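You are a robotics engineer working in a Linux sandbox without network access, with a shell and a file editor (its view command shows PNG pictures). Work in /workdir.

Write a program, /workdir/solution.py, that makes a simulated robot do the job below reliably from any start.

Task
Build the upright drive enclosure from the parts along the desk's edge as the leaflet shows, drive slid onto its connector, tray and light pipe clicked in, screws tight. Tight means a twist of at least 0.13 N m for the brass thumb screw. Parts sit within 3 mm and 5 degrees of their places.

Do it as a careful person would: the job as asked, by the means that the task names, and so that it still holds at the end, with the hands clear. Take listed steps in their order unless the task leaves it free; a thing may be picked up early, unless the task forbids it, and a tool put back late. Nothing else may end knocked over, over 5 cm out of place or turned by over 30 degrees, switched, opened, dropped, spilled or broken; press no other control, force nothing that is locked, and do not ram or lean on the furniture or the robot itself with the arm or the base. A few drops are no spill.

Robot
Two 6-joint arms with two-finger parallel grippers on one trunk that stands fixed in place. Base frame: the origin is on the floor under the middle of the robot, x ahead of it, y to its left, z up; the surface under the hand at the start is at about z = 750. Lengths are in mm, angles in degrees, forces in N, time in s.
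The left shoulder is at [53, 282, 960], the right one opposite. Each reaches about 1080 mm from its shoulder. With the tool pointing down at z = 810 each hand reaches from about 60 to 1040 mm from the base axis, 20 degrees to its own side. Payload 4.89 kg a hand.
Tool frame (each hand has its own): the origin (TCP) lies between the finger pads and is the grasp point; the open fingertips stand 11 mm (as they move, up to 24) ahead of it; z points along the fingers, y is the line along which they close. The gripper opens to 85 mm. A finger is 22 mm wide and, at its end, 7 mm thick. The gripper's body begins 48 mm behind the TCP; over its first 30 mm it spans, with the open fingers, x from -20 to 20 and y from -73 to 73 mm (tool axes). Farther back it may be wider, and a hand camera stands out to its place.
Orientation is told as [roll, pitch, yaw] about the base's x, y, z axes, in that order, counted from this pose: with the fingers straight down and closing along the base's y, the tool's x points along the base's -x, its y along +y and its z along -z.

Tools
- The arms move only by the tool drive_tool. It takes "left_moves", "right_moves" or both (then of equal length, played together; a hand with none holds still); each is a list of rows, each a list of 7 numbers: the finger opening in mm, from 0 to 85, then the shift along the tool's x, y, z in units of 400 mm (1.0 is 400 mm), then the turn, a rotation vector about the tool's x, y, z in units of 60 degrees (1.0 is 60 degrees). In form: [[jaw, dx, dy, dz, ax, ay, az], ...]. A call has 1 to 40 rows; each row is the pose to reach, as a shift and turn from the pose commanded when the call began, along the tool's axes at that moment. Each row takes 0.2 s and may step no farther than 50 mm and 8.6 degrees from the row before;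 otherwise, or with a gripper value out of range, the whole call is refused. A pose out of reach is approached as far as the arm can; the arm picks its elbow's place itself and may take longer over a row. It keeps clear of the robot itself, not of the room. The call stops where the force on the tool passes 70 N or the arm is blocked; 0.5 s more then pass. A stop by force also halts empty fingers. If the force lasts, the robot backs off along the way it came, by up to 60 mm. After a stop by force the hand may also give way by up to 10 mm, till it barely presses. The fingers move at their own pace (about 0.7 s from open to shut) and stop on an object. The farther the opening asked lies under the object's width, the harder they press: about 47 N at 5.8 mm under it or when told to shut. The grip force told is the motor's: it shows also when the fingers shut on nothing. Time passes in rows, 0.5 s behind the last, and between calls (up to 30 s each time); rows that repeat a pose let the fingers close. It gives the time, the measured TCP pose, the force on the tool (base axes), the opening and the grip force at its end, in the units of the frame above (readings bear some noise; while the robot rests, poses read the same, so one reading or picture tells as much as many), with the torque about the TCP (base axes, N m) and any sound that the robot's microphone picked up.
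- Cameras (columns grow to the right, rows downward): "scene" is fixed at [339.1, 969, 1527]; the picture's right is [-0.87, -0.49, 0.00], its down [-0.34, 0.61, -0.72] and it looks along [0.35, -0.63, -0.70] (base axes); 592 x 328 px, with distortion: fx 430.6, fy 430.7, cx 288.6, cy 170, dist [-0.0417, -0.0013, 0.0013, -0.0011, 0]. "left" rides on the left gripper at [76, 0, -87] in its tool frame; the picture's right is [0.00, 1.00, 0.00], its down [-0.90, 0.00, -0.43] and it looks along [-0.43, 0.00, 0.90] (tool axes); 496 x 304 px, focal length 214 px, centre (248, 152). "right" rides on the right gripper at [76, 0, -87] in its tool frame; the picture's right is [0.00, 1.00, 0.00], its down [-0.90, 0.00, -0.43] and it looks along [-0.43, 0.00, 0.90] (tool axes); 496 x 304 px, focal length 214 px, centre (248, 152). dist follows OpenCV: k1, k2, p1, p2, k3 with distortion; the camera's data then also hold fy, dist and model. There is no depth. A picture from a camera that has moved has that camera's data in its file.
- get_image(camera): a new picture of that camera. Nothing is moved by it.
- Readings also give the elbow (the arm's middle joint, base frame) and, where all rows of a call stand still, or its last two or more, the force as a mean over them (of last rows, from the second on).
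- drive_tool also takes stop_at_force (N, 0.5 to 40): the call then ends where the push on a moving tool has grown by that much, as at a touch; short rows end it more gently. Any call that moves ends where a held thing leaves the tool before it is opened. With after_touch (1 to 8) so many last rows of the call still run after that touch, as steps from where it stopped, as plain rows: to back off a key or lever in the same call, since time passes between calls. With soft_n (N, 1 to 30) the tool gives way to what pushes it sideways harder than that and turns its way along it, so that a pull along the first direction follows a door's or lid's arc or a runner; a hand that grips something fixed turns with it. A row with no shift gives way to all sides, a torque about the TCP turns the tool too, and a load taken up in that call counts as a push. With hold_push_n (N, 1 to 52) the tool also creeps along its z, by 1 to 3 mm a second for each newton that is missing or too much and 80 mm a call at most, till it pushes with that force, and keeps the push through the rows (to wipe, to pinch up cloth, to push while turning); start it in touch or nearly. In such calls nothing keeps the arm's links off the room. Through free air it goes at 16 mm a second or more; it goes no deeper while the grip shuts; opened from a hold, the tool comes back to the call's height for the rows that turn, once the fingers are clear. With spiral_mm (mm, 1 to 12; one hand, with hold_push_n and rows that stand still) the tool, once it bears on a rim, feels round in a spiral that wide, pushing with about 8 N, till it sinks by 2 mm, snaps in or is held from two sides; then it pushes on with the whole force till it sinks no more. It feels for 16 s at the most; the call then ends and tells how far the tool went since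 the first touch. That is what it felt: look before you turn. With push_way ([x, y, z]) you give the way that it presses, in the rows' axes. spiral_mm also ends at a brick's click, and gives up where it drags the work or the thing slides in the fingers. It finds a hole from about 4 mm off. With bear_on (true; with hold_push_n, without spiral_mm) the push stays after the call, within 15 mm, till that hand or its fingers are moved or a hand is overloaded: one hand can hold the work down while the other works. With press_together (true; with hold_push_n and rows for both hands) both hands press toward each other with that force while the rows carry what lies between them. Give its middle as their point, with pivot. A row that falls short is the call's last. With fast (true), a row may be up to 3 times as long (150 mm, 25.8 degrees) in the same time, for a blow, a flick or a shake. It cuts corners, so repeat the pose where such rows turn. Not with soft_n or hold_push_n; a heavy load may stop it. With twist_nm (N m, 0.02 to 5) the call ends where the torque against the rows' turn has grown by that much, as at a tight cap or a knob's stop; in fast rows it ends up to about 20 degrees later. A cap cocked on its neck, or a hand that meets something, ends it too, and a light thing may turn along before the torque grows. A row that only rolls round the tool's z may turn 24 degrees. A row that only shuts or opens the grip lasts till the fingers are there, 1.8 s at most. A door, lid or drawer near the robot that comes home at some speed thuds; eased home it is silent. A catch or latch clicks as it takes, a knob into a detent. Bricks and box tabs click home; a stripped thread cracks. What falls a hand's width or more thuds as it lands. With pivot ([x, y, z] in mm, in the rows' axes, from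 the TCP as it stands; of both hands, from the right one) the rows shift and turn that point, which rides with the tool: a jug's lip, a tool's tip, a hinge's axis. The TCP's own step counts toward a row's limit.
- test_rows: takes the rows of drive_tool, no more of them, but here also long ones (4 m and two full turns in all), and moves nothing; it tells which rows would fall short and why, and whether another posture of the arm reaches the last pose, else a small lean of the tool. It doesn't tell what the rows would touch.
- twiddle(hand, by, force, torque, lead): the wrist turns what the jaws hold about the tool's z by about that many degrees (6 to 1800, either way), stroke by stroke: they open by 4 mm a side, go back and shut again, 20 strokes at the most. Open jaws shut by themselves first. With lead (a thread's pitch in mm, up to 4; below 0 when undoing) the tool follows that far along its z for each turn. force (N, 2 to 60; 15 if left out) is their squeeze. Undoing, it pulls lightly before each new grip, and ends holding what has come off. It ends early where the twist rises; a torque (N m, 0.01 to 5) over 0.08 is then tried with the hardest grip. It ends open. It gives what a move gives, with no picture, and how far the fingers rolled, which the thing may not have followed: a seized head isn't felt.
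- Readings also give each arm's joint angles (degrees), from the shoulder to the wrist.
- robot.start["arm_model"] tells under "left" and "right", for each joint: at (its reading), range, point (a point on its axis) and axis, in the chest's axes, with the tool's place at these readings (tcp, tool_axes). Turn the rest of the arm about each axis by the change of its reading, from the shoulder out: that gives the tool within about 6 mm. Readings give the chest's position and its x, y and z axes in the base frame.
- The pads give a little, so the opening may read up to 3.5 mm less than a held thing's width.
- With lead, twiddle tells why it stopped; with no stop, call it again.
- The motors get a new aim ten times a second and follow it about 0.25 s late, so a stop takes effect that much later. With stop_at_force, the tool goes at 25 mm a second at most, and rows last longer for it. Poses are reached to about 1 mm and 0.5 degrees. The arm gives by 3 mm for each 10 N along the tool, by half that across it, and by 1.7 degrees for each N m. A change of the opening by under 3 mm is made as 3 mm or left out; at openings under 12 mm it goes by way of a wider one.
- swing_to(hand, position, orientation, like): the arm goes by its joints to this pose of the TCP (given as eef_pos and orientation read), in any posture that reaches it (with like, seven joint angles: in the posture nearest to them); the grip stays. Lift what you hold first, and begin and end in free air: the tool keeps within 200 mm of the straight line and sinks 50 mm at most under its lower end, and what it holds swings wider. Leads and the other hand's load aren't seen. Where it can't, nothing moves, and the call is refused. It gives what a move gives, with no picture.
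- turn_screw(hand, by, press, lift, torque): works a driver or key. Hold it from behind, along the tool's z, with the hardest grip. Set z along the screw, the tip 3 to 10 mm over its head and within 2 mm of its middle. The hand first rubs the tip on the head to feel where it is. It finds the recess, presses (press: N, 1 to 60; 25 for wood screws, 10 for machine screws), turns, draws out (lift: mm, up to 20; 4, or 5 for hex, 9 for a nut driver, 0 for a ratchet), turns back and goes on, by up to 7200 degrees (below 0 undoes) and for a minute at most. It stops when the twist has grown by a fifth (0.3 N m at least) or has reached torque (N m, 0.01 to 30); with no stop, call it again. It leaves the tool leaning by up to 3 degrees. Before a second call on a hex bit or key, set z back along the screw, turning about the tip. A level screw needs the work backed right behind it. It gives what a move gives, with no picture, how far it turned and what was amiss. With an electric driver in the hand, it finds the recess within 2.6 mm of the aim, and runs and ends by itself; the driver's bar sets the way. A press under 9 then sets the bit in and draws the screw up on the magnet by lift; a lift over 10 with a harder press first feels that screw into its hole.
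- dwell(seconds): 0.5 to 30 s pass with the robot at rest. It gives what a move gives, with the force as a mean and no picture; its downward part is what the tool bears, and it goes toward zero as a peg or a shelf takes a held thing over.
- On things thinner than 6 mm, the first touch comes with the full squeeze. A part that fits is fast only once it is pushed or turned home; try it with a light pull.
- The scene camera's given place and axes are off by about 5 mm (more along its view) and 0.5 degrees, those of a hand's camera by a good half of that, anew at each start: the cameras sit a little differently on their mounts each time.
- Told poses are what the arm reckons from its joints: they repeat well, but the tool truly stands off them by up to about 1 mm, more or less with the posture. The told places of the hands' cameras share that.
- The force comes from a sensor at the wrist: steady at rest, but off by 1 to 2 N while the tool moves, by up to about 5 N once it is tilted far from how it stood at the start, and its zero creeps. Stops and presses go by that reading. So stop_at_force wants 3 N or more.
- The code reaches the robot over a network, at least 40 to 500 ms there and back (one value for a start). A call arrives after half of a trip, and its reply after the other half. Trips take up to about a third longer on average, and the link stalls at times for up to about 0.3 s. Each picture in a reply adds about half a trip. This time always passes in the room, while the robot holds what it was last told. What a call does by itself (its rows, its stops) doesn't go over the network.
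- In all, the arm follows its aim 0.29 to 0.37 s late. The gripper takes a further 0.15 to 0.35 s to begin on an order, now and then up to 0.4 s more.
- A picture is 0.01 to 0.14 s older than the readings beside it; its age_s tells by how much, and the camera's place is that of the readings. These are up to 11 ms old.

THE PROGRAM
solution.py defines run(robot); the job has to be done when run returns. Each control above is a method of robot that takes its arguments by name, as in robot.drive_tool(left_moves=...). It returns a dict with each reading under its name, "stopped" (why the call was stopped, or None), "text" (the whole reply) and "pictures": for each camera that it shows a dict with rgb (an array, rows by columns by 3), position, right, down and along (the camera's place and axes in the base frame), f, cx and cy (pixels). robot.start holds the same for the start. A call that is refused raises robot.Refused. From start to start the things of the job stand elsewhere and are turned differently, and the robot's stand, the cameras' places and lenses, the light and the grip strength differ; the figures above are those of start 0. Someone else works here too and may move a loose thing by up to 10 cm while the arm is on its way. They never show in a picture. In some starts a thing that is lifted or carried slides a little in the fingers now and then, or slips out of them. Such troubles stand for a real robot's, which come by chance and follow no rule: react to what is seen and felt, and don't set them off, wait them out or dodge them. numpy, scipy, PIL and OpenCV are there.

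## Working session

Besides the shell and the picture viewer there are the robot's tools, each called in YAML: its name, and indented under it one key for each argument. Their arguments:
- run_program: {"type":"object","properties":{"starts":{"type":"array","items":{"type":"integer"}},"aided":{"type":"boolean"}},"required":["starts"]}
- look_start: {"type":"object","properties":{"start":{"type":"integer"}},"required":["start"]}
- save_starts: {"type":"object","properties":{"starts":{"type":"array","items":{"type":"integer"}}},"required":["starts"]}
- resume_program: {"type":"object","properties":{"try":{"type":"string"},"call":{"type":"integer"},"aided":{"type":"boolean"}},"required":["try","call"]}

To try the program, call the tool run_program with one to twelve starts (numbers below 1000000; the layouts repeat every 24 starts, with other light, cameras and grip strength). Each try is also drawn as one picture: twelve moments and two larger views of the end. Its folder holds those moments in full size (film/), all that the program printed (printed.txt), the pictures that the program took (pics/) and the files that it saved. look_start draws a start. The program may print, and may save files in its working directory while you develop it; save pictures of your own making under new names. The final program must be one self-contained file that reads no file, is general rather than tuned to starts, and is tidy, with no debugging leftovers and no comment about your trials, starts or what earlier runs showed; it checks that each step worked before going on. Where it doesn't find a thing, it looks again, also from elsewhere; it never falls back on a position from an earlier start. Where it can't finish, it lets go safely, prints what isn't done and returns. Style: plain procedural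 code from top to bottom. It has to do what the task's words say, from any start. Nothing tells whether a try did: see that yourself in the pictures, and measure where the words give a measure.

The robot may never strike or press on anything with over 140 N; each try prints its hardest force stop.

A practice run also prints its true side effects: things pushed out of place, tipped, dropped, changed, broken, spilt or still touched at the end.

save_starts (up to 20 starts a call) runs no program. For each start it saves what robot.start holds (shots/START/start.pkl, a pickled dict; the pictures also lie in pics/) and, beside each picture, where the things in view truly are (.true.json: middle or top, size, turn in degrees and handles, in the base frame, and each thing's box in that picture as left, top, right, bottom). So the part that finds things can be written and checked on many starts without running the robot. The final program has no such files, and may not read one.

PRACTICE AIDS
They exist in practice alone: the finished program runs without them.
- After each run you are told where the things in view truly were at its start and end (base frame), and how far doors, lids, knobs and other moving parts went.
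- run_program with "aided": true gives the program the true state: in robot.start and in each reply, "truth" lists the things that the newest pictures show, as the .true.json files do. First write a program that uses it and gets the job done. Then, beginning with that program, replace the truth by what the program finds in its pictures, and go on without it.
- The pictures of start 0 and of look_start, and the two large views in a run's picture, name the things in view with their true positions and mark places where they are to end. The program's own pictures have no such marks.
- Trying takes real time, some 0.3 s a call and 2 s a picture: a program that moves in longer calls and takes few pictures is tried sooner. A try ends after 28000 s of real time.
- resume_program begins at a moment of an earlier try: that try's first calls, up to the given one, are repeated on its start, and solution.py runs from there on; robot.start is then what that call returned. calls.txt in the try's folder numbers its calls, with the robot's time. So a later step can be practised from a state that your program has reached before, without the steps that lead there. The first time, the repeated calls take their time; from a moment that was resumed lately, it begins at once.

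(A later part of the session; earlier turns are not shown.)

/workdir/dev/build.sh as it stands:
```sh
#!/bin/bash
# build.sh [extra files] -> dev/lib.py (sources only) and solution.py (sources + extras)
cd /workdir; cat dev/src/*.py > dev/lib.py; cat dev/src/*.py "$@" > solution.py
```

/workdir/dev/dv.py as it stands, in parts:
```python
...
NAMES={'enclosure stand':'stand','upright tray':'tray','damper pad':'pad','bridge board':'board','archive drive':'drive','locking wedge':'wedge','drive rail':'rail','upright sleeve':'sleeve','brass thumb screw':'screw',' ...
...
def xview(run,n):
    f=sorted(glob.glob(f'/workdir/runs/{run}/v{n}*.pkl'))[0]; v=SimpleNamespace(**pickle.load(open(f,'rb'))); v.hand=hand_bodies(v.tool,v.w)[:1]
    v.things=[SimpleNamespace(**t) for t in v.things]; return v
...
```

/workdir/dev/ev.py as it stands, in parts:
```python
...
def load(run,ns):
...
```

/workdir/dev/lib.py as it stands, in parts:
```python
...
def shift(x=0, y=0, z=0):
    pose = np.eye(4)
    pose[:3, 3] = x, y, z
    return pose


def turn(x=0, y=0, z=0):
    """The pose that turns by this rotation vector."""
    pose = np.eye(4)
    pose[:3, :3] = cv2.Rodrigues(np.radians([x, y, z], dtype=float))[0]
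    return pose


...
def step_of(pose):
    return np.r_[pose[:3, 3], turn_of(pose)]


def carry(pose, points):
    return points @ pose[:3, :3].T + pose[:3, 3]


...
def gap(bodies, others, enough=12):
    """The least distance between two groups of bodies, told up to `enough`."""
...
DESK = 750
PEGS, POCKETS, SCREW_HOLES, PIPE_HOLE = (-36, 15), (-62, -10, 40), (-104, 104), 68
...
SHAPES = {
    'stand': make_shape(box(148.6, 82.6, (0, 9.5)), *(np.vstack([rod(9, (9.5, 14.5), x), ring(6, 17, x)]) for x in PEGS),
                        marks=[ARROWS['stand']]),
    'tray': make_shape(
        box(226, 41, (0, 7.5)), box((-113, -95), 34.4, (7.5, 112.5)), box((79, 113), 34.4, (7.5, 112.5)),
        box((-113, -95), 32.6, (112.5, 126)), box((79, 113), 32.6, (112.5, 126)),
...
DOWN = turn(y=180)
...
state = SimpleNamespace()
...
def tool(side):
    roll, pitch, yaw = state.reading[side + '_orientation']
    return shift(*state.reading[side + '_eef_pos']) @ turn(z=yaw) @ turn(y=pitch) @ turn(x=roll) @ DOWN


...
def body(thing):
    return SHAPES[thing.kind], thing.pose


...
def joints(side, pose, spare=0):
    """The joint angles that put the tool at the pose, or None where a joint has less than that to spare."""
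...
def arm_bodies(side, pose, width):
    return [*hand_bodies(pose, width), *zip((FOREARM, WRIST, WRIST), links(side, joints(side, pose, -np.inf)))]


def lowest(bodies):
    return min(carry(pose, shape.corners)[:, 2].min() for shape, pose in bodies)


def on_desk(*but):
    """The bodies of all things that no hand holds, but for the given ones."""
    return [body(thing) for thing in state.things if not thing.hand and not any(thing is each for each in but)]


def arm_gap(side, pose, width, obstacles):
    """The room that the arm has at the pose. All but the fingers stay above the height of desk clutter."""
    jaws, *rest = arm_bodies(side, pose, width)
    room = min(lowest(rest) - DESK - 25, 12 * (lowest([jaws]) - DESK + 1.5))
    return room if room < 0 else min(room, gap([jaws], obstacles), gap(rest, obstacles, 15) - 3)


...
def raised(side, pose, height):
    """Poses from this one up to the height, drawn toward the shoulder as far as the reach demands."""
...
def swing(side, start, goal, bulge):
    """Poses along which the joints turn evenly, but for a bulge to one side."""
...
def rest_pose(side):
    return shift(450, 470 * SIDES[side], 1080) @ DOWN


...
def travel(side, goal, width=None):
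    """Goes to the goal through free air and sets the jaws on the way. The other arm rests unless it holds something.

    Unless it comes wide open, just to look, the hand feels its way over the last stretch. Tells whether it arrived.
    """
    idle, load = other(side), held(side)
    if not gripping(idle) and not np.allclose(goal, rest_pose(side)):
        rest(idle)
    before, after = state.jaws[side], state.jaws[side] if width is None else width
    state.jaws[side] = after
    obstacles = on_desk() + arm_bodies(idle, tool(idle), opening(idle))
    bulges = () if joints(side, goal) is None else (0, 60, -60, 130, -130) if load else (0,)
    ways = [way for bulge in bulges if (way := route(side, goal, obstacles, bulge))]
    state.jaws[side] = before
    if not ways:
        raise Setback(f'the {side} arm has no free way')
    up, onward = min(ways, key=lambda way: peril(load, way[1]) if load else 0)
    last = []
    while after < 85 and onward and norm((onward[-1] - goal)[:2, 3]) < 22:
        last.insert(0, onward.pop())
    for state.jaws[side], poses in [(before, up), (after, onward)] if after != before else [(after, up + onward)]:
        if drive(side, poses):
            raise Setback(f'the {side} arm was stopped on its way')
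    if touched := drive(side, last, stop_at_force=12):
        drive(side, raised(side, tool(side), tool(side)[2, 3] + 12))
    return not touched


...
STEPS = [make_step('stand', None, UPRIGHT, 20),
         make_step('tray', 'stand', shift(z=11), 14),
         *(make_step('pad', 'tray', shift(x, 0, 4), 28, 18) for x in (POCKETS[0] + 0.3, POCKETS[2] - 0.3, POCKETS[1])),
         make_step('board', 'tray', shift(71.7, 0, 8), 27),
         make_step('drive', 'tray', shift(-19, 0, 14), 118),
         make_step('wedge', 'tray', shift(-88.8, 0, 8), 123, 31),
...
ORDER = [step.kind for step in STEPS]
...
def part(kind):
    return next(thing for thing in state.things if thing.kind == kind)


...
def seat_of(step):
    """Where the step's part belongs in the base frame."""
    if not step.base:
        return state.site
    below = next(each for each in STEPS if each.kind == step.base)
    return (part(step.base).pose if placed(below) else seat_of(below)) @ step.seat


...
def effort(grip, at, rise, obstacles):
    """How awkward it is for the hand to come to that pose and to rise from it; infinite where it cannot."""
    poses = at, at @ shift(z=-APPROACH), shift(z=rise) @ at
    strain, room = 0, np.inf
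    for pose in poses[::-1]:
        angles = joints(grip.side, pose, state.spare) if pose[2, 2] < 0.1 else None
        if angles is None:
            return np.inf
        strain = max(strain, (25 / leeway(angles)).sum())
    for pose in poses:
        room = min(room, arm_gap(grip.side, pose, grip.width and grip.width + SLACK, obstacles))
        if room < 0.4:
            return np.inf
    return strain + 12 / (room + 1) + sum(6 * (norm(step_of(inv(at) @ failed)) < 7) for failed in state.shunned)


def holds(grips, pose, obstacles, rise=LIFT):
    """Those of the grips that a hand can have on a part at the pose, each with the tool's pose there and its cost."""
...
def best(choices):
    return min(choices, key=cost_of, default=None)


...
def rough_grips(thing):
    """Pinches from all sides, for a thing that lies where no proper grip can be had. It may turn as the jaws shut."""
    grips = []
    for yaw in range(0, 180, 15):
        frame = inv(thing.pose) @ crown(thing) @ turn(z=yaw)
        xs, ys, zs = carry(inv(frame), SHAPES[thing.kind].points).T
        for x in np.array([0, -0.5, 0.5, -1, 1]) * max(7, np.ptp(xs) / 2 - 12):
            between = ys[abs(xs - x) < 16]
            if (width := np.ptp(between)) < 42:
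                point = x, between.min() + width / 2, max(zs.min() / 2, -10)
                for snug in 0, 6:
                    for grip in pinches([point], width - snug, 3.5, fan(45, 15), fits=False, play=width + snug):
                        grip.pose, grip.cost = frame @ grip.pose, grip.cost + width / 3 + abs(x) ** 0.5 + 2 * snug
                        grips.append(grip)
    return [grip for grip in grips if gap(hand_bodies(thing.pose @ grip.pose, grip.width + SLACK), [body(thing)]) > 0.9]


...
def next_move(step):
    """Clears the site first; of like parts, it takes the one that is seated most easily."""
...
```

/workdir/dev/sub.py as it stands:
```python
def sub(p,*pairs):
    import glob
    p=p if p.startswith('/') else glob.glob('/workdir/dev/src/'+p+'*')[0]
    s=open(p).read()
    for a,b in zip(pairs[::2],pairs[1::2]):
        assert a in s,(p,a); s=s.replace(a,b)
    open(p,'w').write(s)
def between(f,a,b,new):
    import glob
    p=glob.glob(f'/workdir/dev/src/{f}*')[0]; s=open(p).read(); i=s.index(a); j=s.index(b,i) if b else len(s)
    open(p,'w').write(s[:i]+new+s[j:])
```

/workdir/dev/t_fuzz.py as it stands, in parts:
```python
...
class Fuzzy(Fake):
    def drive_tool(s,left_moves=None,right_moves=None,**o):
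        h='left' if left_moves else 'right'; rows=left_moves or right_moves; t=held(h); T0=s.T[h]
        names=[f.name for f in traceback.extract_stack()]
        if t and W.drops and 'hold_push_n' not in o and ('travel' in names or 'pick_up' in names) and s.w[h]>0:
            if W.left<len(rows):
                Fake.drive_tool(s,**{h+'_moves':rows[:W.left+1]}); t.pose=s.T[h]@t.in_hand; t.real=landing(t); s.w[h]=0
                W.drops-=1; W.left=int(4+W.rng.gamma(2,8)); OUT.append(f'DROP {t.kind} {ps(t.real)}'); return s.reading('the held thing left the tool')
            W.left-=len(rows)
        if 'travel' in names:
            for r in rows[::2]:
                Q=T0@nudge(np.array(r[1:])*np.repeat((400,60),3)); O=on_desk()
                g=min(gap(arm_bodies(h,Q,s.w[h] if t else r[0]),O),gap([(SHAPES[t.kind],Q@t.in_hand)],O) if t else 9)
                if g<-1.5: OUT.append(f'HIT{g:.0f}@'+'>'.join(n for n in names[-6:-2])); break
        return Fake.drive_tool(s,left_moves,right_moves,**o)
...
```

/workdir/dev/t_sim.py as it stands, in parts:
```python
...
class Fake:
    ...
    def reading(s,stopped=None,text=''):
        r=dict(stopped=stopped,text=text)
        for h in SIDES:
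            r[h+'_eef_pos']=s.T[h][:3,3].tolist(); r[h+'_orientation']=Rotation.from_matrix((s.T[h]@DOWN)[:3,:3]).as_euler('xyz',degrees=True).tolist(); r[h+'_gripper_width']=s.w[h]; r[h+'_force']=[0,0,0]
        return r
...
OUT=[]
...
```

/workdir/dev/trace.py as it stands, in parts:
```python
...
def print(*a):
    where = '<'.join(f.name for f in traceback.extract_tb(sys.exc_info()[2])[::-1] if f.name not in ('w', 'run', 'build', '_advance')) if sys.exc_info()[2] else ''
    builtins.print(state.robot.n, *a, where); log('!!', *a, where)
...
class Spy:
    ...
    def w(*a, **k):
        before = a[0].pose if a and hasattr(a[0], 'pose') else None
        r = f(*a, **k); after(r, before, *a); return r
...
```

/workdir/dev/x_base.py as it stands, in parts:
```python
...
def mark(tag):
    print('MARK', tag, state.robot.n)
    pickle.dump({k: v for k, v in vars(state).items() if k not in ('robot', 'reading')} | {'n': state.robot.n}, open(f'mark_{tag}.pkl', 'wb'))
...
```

```bash
cd /workdir; pkill -f t_fuzz; cat > dev/verify.py <<'E'
"""last true place of each part relative to the tray, from an aided run's views"""
from ev import *
for d in sorted(glob.glob(f'runs/{sys.argv[1]}_*'),key=lambda d:int(d.split('start')[1])):
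    last={}
    for f in sorted(glob.glob(d+'/v*.pkl')):
        v=pickle.load(open(f,'rb')); T=[t for t in v['truth'] or [] if t['name'] in NAMES and 'size' in t]; tr=[t for t in T if t['name']=='upright tray']
        if not tr or any(t['hand'] for t in v['things']) or not any(t['kind']=='tray' and t['step'] for t in v['things']): continue
        F=inv(shift(*tr[0]['centre'][:2],760)@turn(z=tr[0]['yaw']))
        for t in T:
            k=NAMES[t['name']]; c=carry(F,np.array(t['centre']))
            if k=='tray' or k not in ORDER or abs(c[1])>16 or abs(c[0])>115: continue
            if k=='pad': k+=str(int(np.argmin(abs(np.array(POCKETS)-c[0]))))
            if k=='screw': k+=str(int(c[0]>0))
            last[k]='%.0f,%.0f,%.0f/%d/%d'%(*c,(t['yaw']-tr[0]['yaw']+45)%90-45 if k[:3] not in('scr','pip') else 0,t['tilt'])
    print(d[-3:],*(f'{k[:5]} {last.get(k)}' for k in('stand','pad0','pad1','pad2','board','drive','wedge','rail','sleeve','screw0','screw1','pipe')))
E
dev/py dev/verify.py 047 | sed 's/-0\b/0/g'; grep -h -c "rose to the torque" runs/047_*/log.txt | tr '\n' ' '
```

```text
t96 stand 0,0,-2/0/0 pad0 -61,-1,9/0/0 pad1 -10,0,9/0/0 pad2 40,0,9/0/0 board 68,0,56/0/90 drive -9,-1,65/0/90 wedge -89,-2,60/1/0 rail -15,6,119/0/0 sleev 0,-1,69/0/0 screw -104,-1,129/0/0 screw 105,0,129/0/0 pipe 68,0,128/0/0
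t97 stand 0,0,-2/0/0 pad0 -62,0,9/0/0 pad1 -10,0,9/0/0 pad2 40,0,9/0/0 board 68,0,56/0/90 drive -9,0,65/0/90 wedge -89,-1,60/1/0 rail -15,7,119/0/0 sleev -1,0,69/0/0 screw -104,-1,129/0/0 screw 104,1,129/0/0 pipe 67,0,128/0/0
t98 stand 0,0,-2/0/0 pad0 -62,-1,9/0/0 pad1 -10,-1,9/0/0 pad2 40,0,9/0/0 board 69,-1,56/0/90 drive -9,-1,65/0/90 wedge -89,0,60/-2/0 rail -16,7,119/0/0 sleev -1,0,69/-1/0 screw -104,0,129/0/0 screw 104,-1,129/0/0 pipe 68,-1,128/0/0
t99 stand 0,0,-2/0/0 pad0 -62,1,9/0/0 pad1 -9,0,9/0/0 pad2 40,-1,9/-1/0 board 68,-1,56/-1/90 drive -9,0,65/-1/90 wedge -89,1,60/0/0 rail -15,7,119/-1/0 sleev 0,0,69/0/0 screw -104,1,129/0/0 screw 104,-1,129/0/0 pipe 68,-1,128/0/0
100 stand 0,0,-2/0/0 pad0 -62,1,9/0/0 pad1 -10,0,9/0/0 pad2 41,0,9/0/0 board 68,0,56/0/90 drive -9,1,65/0/90 wedge -89,0,60/0/0 rail -15,8,119/0/0 sleev -1,0,69/0/0 screw -104,0,129/0/0 screw 104,0,129/0/0 pipe 68,0,128/0/0
101 stand 0,0,-2/0/0 pad0 -63,-1,9/0/0 pad1 -10,0,9/0/0 pad2 41,0,9/0/0 board 69,-1,56/0/90 drive -9,-1,65/0/90 wedge -89,-1,60/0/0 rail -15,6,119/0/0 sleev 0,0,69/0/0 screw -104,0,129/0/0 screw 104,-1,129/0/0 pipe 69,0,128/0/0
102 stand 0,0,-2/0/0 pad0 -62,0,9/-2/0 pad1 -10,-1,9/0/0 pad2 41,0,9/0/0 board 68,0,56/0/90 drive -9,-1,65/0/90 wedge -89,0,60/0/0 rail -14,7,119/0/0 sleev -1,0,69/0/0 screw -104,0,129/0/0 screw 104,0,129/0/0 pipe 67,0,128/0/0
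103 stand 0,0,-2/0/0 pad0 -63,1,9/0/0 pad1 -10,0,9/0/0 pad2 40,-1,9/-1/0 board 69,-1,56/0/90 drive -9,0,65/0/90 wedge -89,0,60/0/0 rail -15,7,119/-1/0 sleev -1,-1,69/0/0 screw -104,0,129/0/0 screw 104,-1,129/0/0 pipe 67,-1,128/0/0
104 stand 0,0,-2/0/0 pad0 -62,-1,9/0/0 pad1 -10,-1,9/0/0 pad2 40,0,9/0/0 board 68,0,56/0/90 drive -10,-1,65/0/90 wedge -89,-1,60/0/0 rail -16,6,119/-1/0 sleev -1,0,69/0/0 screw -104,-1,129/0/0 screw 104,0,129/0/0 pipe 67,1,128/0/0
105 stand 0,0,-2/-1/0 pad0 -62,1,9/1/0 pad1 -9,0,9/0/0 pad2 41,0,9/0/0 board 69,-1,56/0/90 drive -9,0,65/0/90 wedge -88,0,60/2/0 rail -14,7,119/0/0 sleev 1,0,69/0/0 screw -103,1,129/0/0 screw 104,0,129/0/0 pipe 70,0,128/0/0
106 stand 0,0,-2/0/0 pad0 -61,-1,9/0/0 pad1 -9,-1,9/0/0 pad2 40,-1,9/0/0 board 67,0,56/0/90 drive -10,-1,65/0/90 wedge -89,0,60/1/0 rail -16,6,119/0/0 sleev 1,1,69/0/0 screw -104,-1,129/0/0 screw 105,-1,129/0/0 pipe 69,0,128/0/0
107 stand 0,0,-2/0/0 pad0 -61,0,9/0/0 pad1 -9,0,9/0/0 pad2 41,1,9/0/0 board 69,0,56/0/90 drive -9,0,65/0/90 wedge -89,0,60/-2/0 rail -15,7,119/0/0 sleev 0,0,69/0/0 screw -104,0,129/0/0 screw 104,0,129/0/0 pipe 68,-1,128/0/0
2 2 2 2 2 2 2 2 2 2 2 2 
```

View /workdir/runs/047_start96/film.png

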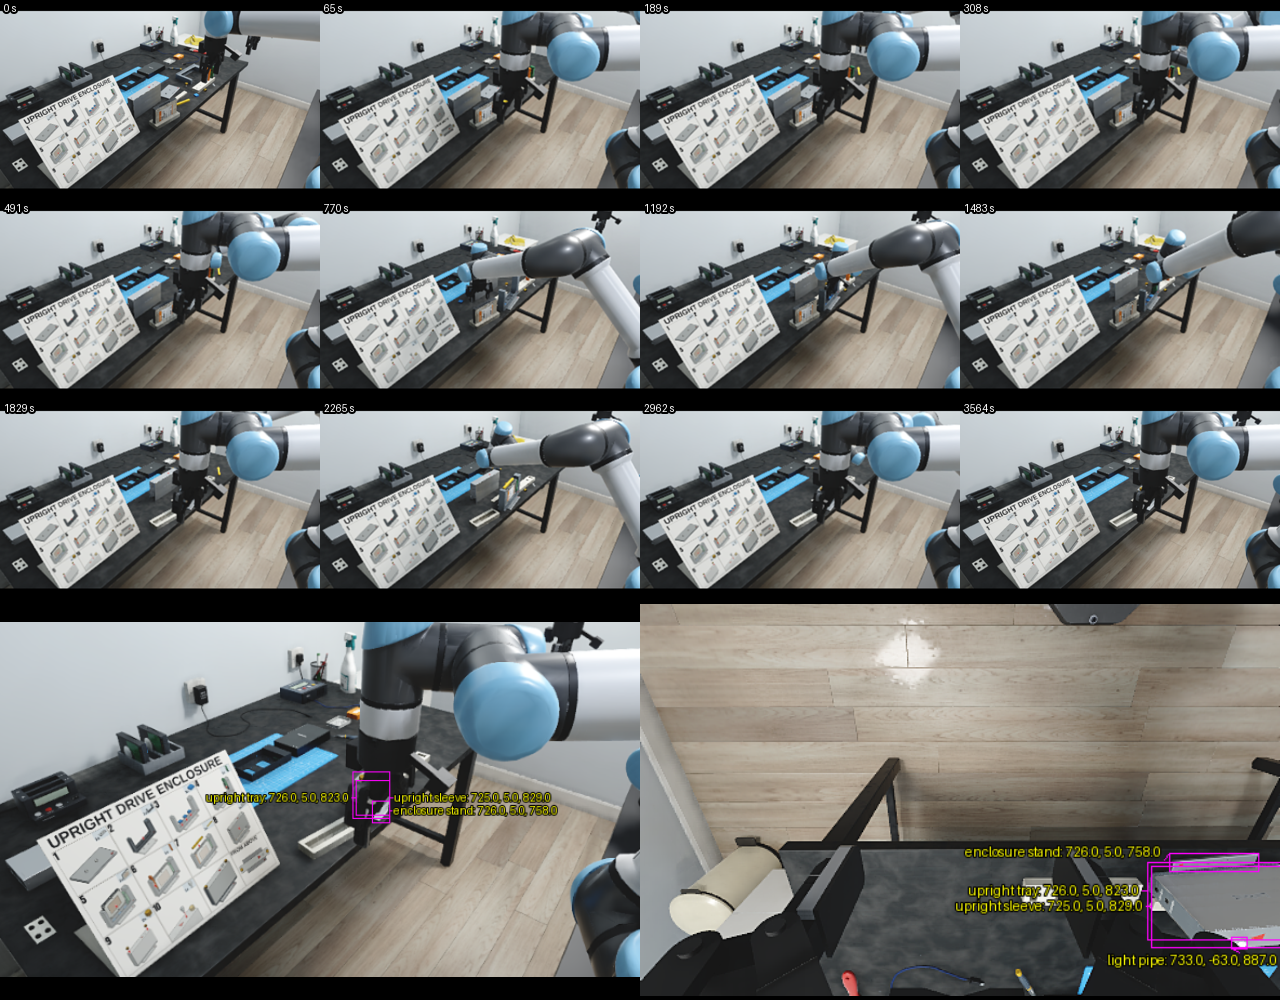

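```bash
cd /workdir; ls runs/047_start96 | grep -v '^v0\|^v1\|^mark'; tail -n 12 runs/047_start96/calls.txt | cut -c1-260; grep -i -m5 'twiddle' runs/047_start96/calls.txt | cut -c1-300; ls runs/047_start96/pics | tail -4; cat runs/047_start96/pics/$(ls runs/047_start96/pics | grep 'json' | grep -v true | tail -1) | head -c 900; for s in 96 97 100 102 105; do python3 -c "
import json;d=json.load(open('runs/047_start$s/pics/000_scene.json'));print(d['position'])" 2>&1 | tail -1; done
```

```text
calls.txt
film
film.png
log.txt
pics
printed.txt
solution.py
1034 3537.1 s drive_tool
1035 3538.1 s drive_tool
1036 3540.3 s drive_tool
1037 3542.8 s drive_tool
1038 3545.2 s drive_tool
1039 3547.6 s drive_tool
1040 3549.2 s drive_tool
1041 3551.3 s drive_tool
1042 3553.3 s drive_tool
1043 3554.5 s drive_tool
1044 3563.3 s drive_tool
1045 3564.3 s drive_tool
801 2527.5 s twiddle
802 2591.4 s twiddle
803 2626.6 s twiddle
949 3209.9 s twiddle
950 3274.2 s twiddle
988_right.json
988_right.png
992_right.json
992_right.png
{"position": [860.3, -265.4, 922.5], "right": [0.9991, 0.0008, 0.0415], "down": [0.0155, -0.9341, -0.3565], "along": [0.0385, 0.3569, -0.9334], "f": 213.6, "cx": 248.0, "cy": 152.0, "age_s": 0.119}[185.7, 930.1, 1456.4]
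[132.4, 891.6, 1484.7]
[-53.8, 892.6, 1135.2]
[-38.4, 1080.0, 1626.6]
[-25.2, 739.3, 1484.1]
```

```bash
cd /workdir; cat > /tmp/a.py <<'E'
from t_sim import *
import sys
mark('047_start99',366 if glob.glob('runs/047_start99/mark_366_*') else int(sorted(glob.glob('runs/047_start99/mark_*board*'))[0].split('_')[-2]))
state.spare=6; state.site=part('stand').pose
step=STEPS[5]; t,h=next_move(step); print(h.side,h.cost,h.spot, h.at[:3,3],h.at[:3,0])
h0=best(holds([h],t.pose,on_desk(t)))
print('start',joints('right',h0.at),'goal',joints('right',h.at), joints('right',shift(z=33)@h.at,-np.inf))
v=xview('047_start99','0380'); state.things=[SimpleNamespace(**dict(vars(u),step=u.step or None)) for u in v.things]; t=part('board')
r=state.robot=Fake(); r.T={'left':rest_pose('left'),'right':shift(755.0,-235.2,893.3)@turn(z=88.2)@turn(y=-2.2)@turn(x=1)@DOWN}; r.w={'left':85,'right':30}; state.reading=r.reading(); state.jaws={'left':85,'right':0}
t.hand='right'; t.in_hand=inv(h.pose); t.pose=tool('right')@t.in_hand
goal=seat_of(step)@shift(-10,0,33)@h.pose; print('goal',goal[:3,3],joints('right',goal,-np.inf),'start',joints('right',tool('right'),-np.inf))
O=on_desk()
print('room',arm_gap('right',goal,30,O),gap([(SHAPES['board'],goal@t.in_hand)],O),arm_gap('right',tool('right'),30,O),gap([body(t)],O))
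for level in (55,100,145,170,230,290):
    up=raised('right',tool('right'),tool('right')[2,3]+DESK+level-lowest([body(t)])); dn=raised('right',goal,goal[2,3]+DESK+level-lowest([(SHAPES['board'],goal@t.in_hand)]))
    print(level,up[-1][:3,3],dn[-1][:3,3],[round(min(arm_gap('right',p,30,O),gap([(SHAPES['board'],p@t.in_hand)],O)),1) for p in dn], min(min(arm_gap('right',p,30,O),gap([(SHAPES['board'],p@t.in_hand)],O)) for p in swing('right',up[-1],dn[-1],0)))
E
ls runs/047_start99/mark_*board*; dev/py /tmp/a.py 2>&1 | tail -12 | cut -c1-250
```

```text
runs/047_start99/mark_364_board.pkl
runs/047_start99/mark_436_board.pkl
runs/047_start99/mark_469_board.pkl
right 8.08037266982086 None [825.16  14.64 872.35] [-0.33 -0.94  0.  ]
start [  3.39  38.2   81.59 119.98  87.84 -84.69] goal [ 20.86  63.26  32.14  95.4   90.09 -49.83] [ 20.86  62.76  28.29  91.05  90.09 -49.83]
goal [828.45  24.13 905.34] [ 21.37  65.12  23.63  88.75  90.09 -49.33] start [  3.37  36.47  78.48 114.14  87.72 -84.87]
room 12 10.687972090391455 12 12
55 [ 755.   -235.2   909.38] [828.45  24.13 908.74] [np.float64(10.7), np.float64(10.7)] -16.7860374786353
100 [ 755.   -235.2   954.38] [828.45  24.13 953.74] [np.float64(10.7), np.float64(10.7), np.float64(10.6)] -13.531016130627417
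145 [ 755.   -235.2   999.38] [815.47  16.62 998.74] [np.float64(10.7), np.float64(10.7), np.float64(10.6), np.float64(3.0), np.float64(8.6)] 8.621285997637713
170 [ 755.   -235.2  1024.38] [ 806.81   11.62 1023.74] [np.float64(10.7), np.float64(10.7), np.float64(10.6), np.float64(3.0), np.float64(9.9), 12] 12
230 [ 755.   -235.2  1084.38] [ 785.16   -0.89 1083.74] [np.float64(10.7), np.float64(10.7), np.float64(10.6), np.float64(6.8), np.float64(4.4), 12, 12, 12, 12] 12
290 [ 755.   -235.2  1144.38] [ 754.86  -18.41 1143.74] [np.float64(10.7), np.float64(10.7), np.float64(10.6), np.float64(3.0), np.float64(10.6), 12, 12, 12, 12, 12, 12] 12
```

```bash
cd /workdir; cat > /tmp/e.py <<'E'
from sub import sub, between
sub('60', """            between = ys[abs(xs - x) < 16]
            if (width := np.ptp(between)) < 42:
""", """            between = ys[abs(xs - x) < 16]
            if between.size and (width := np.ptp(between)) < 42:
""", """    return strain + 12 / (room + 1) + sum(6 * (norm(step_of(inv(at) @ failed)) < 7) for failed in state.shunned)
""", """    failures = sum(norm(step_of(inv(at) @ failed) / (45, 45, 45, 7, 7, 7)) < 1 for failed in state.shunned)
    return strain + 12 / (room + 1) + 6 * failures
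""")
sub('50', """    if not ways:
        raise""", """    if not ways:
        state.shunned.append(goal)
        raise""")
sub('/workdir/dev/t_fuzz.py', """if g<-1.5: OUT.append(f'HIT{g:.0f}@'+'>'.join(n for n in names[-6:-2])); break""",
"""if g<-1.5: OUT.append(f'HIT{g:.0f}@'+'>'.join(n for n in names[-6:-2])+str([(u.kind,[round(gap([b],[body(u)])) for b in arm_bodies(h,Q,s.w[h])],Q[:3,3].round(),T0[:3,3].round()) for u in state.things if not u.hand and gap(arm_bodies(h,Q,s.w[h])+([(SHAPES[t.kind],Q@t.in_hand)] if t else []),[body(u)])<-1])); break""")
E
dev/py /tmp/e.py; (timeout 560 dev/py dev/t_fuzz.py 18 19 > /tmp/f18.txt 2>&1 &) ; timeout 500 dev/py dev/t_fuzz.py 17 18 | cut -c1-700; cat /tmp/f18.txt | cut -c1-700
```

```text
17 ok 045_start82 330 pad 99s 1 | sleeve:r37->(796,-504,60) DROP sleeve (900,205,4) !!something has slipped from the right hand<drive<move<pick_up sleeve:r37->(856,-404,90) pad:l48->(688,-104,60) HIT-6@fadv>advance>put_down>travel[('tray', [6, 12, 12, 12, 12], array([837., 144., 823.]), array([837., 144., 812.]))] pad:l9 sleeve:r43->(676,-76,-90) sleeve:l8->(851,23,-81)
```

```bash
cd /workdir; cat /tmp/f18.txt | cut -c1-700; diff -r dev/src047 dev/src; pgrep -af t_fuzz
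```

```text
18 ok 045_start81 83 tray 145s 2 | stand:l5 tray:r11 parts holder:r25->(636,-200,90)
diff -r dev/src047/50_arm.py dev/src/50_arm.py
268a269
>         state.shunned.append(goal)
diff -r dev/src047/60_plan.py dev/src/60_plan.py
141c141,142
<     return strain + 12 / (room + 1) + sum(6 * (norm(step_of(inv(at) @ failed)) < 7) for failed in state.shunned)
---
>     failures = sum(norm(step_of(inv(at) @ failed) / (45, 45, 45, 7, 7, 7)) < 1 for failed in state.shunned)
>     return strain + 12 / (room + 1) + 6 * failures
259c260
<             if (width := np.ptp(between)) < 42:
---
>             if between.size and (width := np.ptp(between)) < 42:
```

```bash
cd /workdir; dev/build.sh; cat > dev/lint.py <<'E'
import ast,re,collections
src=open('/workdir/solution.py').read(); tree=ast.parse(src)
names=collections.Counter(n.id for n in ast.walk(tree) if isinstance(n,ast.Name) and isinstance(n.ctx,ast.Load))
for n in tree.body:
    for k in ([n.name] if isinstance(n,(ast.FunctionDef,ast.ClassDef)) else [x.id for t in getattr(n,'targets',[]) for x in ast.walk(t) if isinstance(x,ast.Name)] if isinstance(n,ast.Assign) else [a.asname or a.name for a in n.names] if isinstance(n,(ast.Import,ast.ImportFrom)) else []):
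        if not names[k] and k!='run': print('unused',k)
for f in ast.walk(tree):
    if isinstance(f,ast.FunctionDef):
        L={n.id for n in ast.walk(f) if isinstance(n,ast.Name) and isinstance(n.ctx,ast.Load)}
        S={n.id for n in ast.walk(f) if isinstance(n,ast.Name) and isinstance(n.ctx,ast.Store)}|{a.arg for a in f.args.args}
        if S-L-{'_'}: print(f.name,'unused local',S-L-{'_'})
A=collections.Counter(n.attr for n in ast.walk(tree) if isinstance(n,ast.Attribute) and isinstance(n.ctx,ast.Load))
print('attrs never read',{n.attr for n in ast.walk(tree) if isinstance(n,ast.Attribute) and isinstance(n.ctx,ast.Store)}-set(A),{k.arg for n in ast.walk(tree) if isinstance(n,ast.Call) and getattr(n.func,'id','')=='SimpleNamespace' for k in n.keywords}-set(A))
print('long',collections.Counter(len(l)//5*5 for l in src.split('\n') if len(l)>120),len(src.split('\n')))
E
python3 dev/lint.py; awk 'length>120{print FILENAME":"FNR": "$0}' dev/src/*.py | sed 's/dev.src.//;s/_[a-z]*.py//'
```

```text
attrs never read set() {None}
long Counter({120: 24, 125: 8, 130: 3}) 2058
20:10:     'stand': make_shape(box(148.6, 82.6, (0, 9.5)), *(np.vstack([rod(9, (9.5, 14.5), x), ring(6, 17, x)]) for x in PEGS),
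20:28:                          marks=[ARROWS['sleeve'], ring(6.3, 120, PIPE_HOLE), *(ring(5.7, 120, x) for x in SCREW_HOLES)]),
35:5:     fits = [(*fit([(FINGER_SIDES, guess)], from_hand, guess, (2, 2, 2, 0.001, 0.001, 0.001)), guess) for guess in guesses]
35:35:     guess = min(itertools.product(np.arange(-0.9, 1, 0.3), repeat=3), key=lambda angles: np.minimum(abs(misses(angles)), 1).sum())
40:108:     template = np.dstack([padded / padded.sum() if dark else inside / inside.sum() - 1.25 * around / around.sum(), inside])
40:112:     period = next(90 * turns for turns in (1, 2, 4) if abs(np.rot90(inside, turns) - inside).sum() < 0.02 * inside.sum())
40:114:         patch, outline = cv2.split(cv2.warpAffine(template, cv2.getRotationMatrix2D((half, half), yaw, 1), inside.shape))
40:116:         score, *edges = (cv2.filter2D(layer, -1, kernel)[half:-half, half:-half] for layer, kernel in zip(layers, kernels))
50:248:     """How much is at stake along a way: the longer, the higher and the nearer to the desk's edge or clutter, the more."""
50:251:                / np.clip(min(place[0, 3] - state.front, state.front + 360 - place[0, 3]) + 20, 5, 120) for place in places)
60:34:         grips.append(SimpleNamespace(side=side, pose=shift(*point) @ face @ turn(y=-lean) @ DOWN @ offset @ turn(z=flip),
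60:86: GRIPS = {kind: [grip for grip in grips if gap(hand_bodies(grip.pose, grip.width + SLACK), [(SHAPES[kind], UPRIGHT)]) > 0.9]
60:223:         spots += [SimpleNamespace(cost=cost, pose=shift(x, y) @ pose) for cost, x, y in sorted(cheapest_cells(costs, 25))[:12]]
60:328:     grips = POST_GRIPS if handle.kind == 'tray' and part('drive').step else [grip for grip in GRIPS[handle.kind] if grip.fits]
60:336:             hold = workable() and plan(thing, step, extra=extra) and best(holds(starts, handle.pose, on_desk(handle), 0))
60:358:         and not any(holds(GRIPS[thing.kind], thing.pose, taken + fixed)) and any(holds(GRIPS[thing.kind], thing.pose, fixed)))]
60:397:     total = sum(3 + SHAPES[thing.kind].radius / 25 for thing in cleared) + max(0, state.front + 100 - state.site[0, 3]) / 12
60:431:     starts = {id(thing): sorted(holds(GRIPS[thing.kind], thing.pose, on_desk(thing, *loose(*ORDER[:ORDER.index(thing.kind) + 1]))),
70:100:             options.append(SimpleNamespace(at=at, way=unit(ray), worth=in_sight(view, spots, screens).mean() ** 2 / norm(ray)))
70:134:     rests = [resting(kind, rest, floor=DESK - sunk * (abs(sunk) > 8)) for rest, _ in RESTS[kind]] if kind in ('screw', 'pad') else []
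70:147:         blues = np.log(colours_at(view.rgb, project(view, spots + np.array([[-aside], [0 * aside], [aside]]))[0])[..., 2] + 15.0)
70:158:     return all(likeness(colours_at(view.rgb, project(view, spots)[0]), SHAPES[kind].colour).mean() < 0.15 for view in views)
70:181:     if found is not None and (rival := refit(thing, found, views))[1] > fits[0][1] + (0.06 if fits[0][1] > 0.33 else -0.1):
70:204:         drag, _ = hunt([body(each) for each in group], views, shift(*middle), (12, 12, 0.3, 0.1, 0.1, 6), on_desk(*group))
80:4: LEEWAYS = dict.fromkeys(ORDER, (4, 4, 2.5)) | {'pad': (28, 6, 7), 'board': (4, 4, 4), 'drive': (12, 4, 2.5), 'screw': (4, 4, 8)}
80:12:     if not travel(side, hold.at @ shift(z=-APPROACH), hold.width + SLACK) or not confirm(thing, views, look(side), 0.25):
80:93:     """Stands the held thing on the desk. If it touches early, it may have slid in the fingers, and is tried once more."""
80:160:     along, sloping = tray.pose[:3, 0], (tray.pose @ turn(y=(15, 9, 20)[state.setbacks.count(state.finished) % 3]))[:3, 0]
80:165:         press(side, push, sloping if push > 8 else along, [before @ nudge(easing * min(1, row / 4)) for row in range(1, 11)])
80:244:         motion, match = displacement([(shape, guess @ thing.pose)], views, guess @ frame, (1.5, 0.4, 1.5, tilt, tilt, 1),
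80:257:     """Feels whether the pad is down in its pocket. From the rim it is rubbed round under the fingertips till it drops."""
80:289:     """Clicks the light pipe home. It is white on white: what shows that it is there is that its dark hole is covered."""
80:332:         sink_pins(thing, over(step.entry), -8 * np.sign(step.seat[0, 3]) * seat_of(step)[:3, 0], 4 if kind == 'rail' else 5.5)
80:386:     Until the tray is on, the site is still open to choice. Until the sleeve is on, a mishap may have upset wedge and rail.
80:464:     vars(state).update(robot=robot, reading=robot.start, jaws=dict.fromkeys(SIDES, 85), mounts=dict.fromkeys(SIDES, CAMERA),
```

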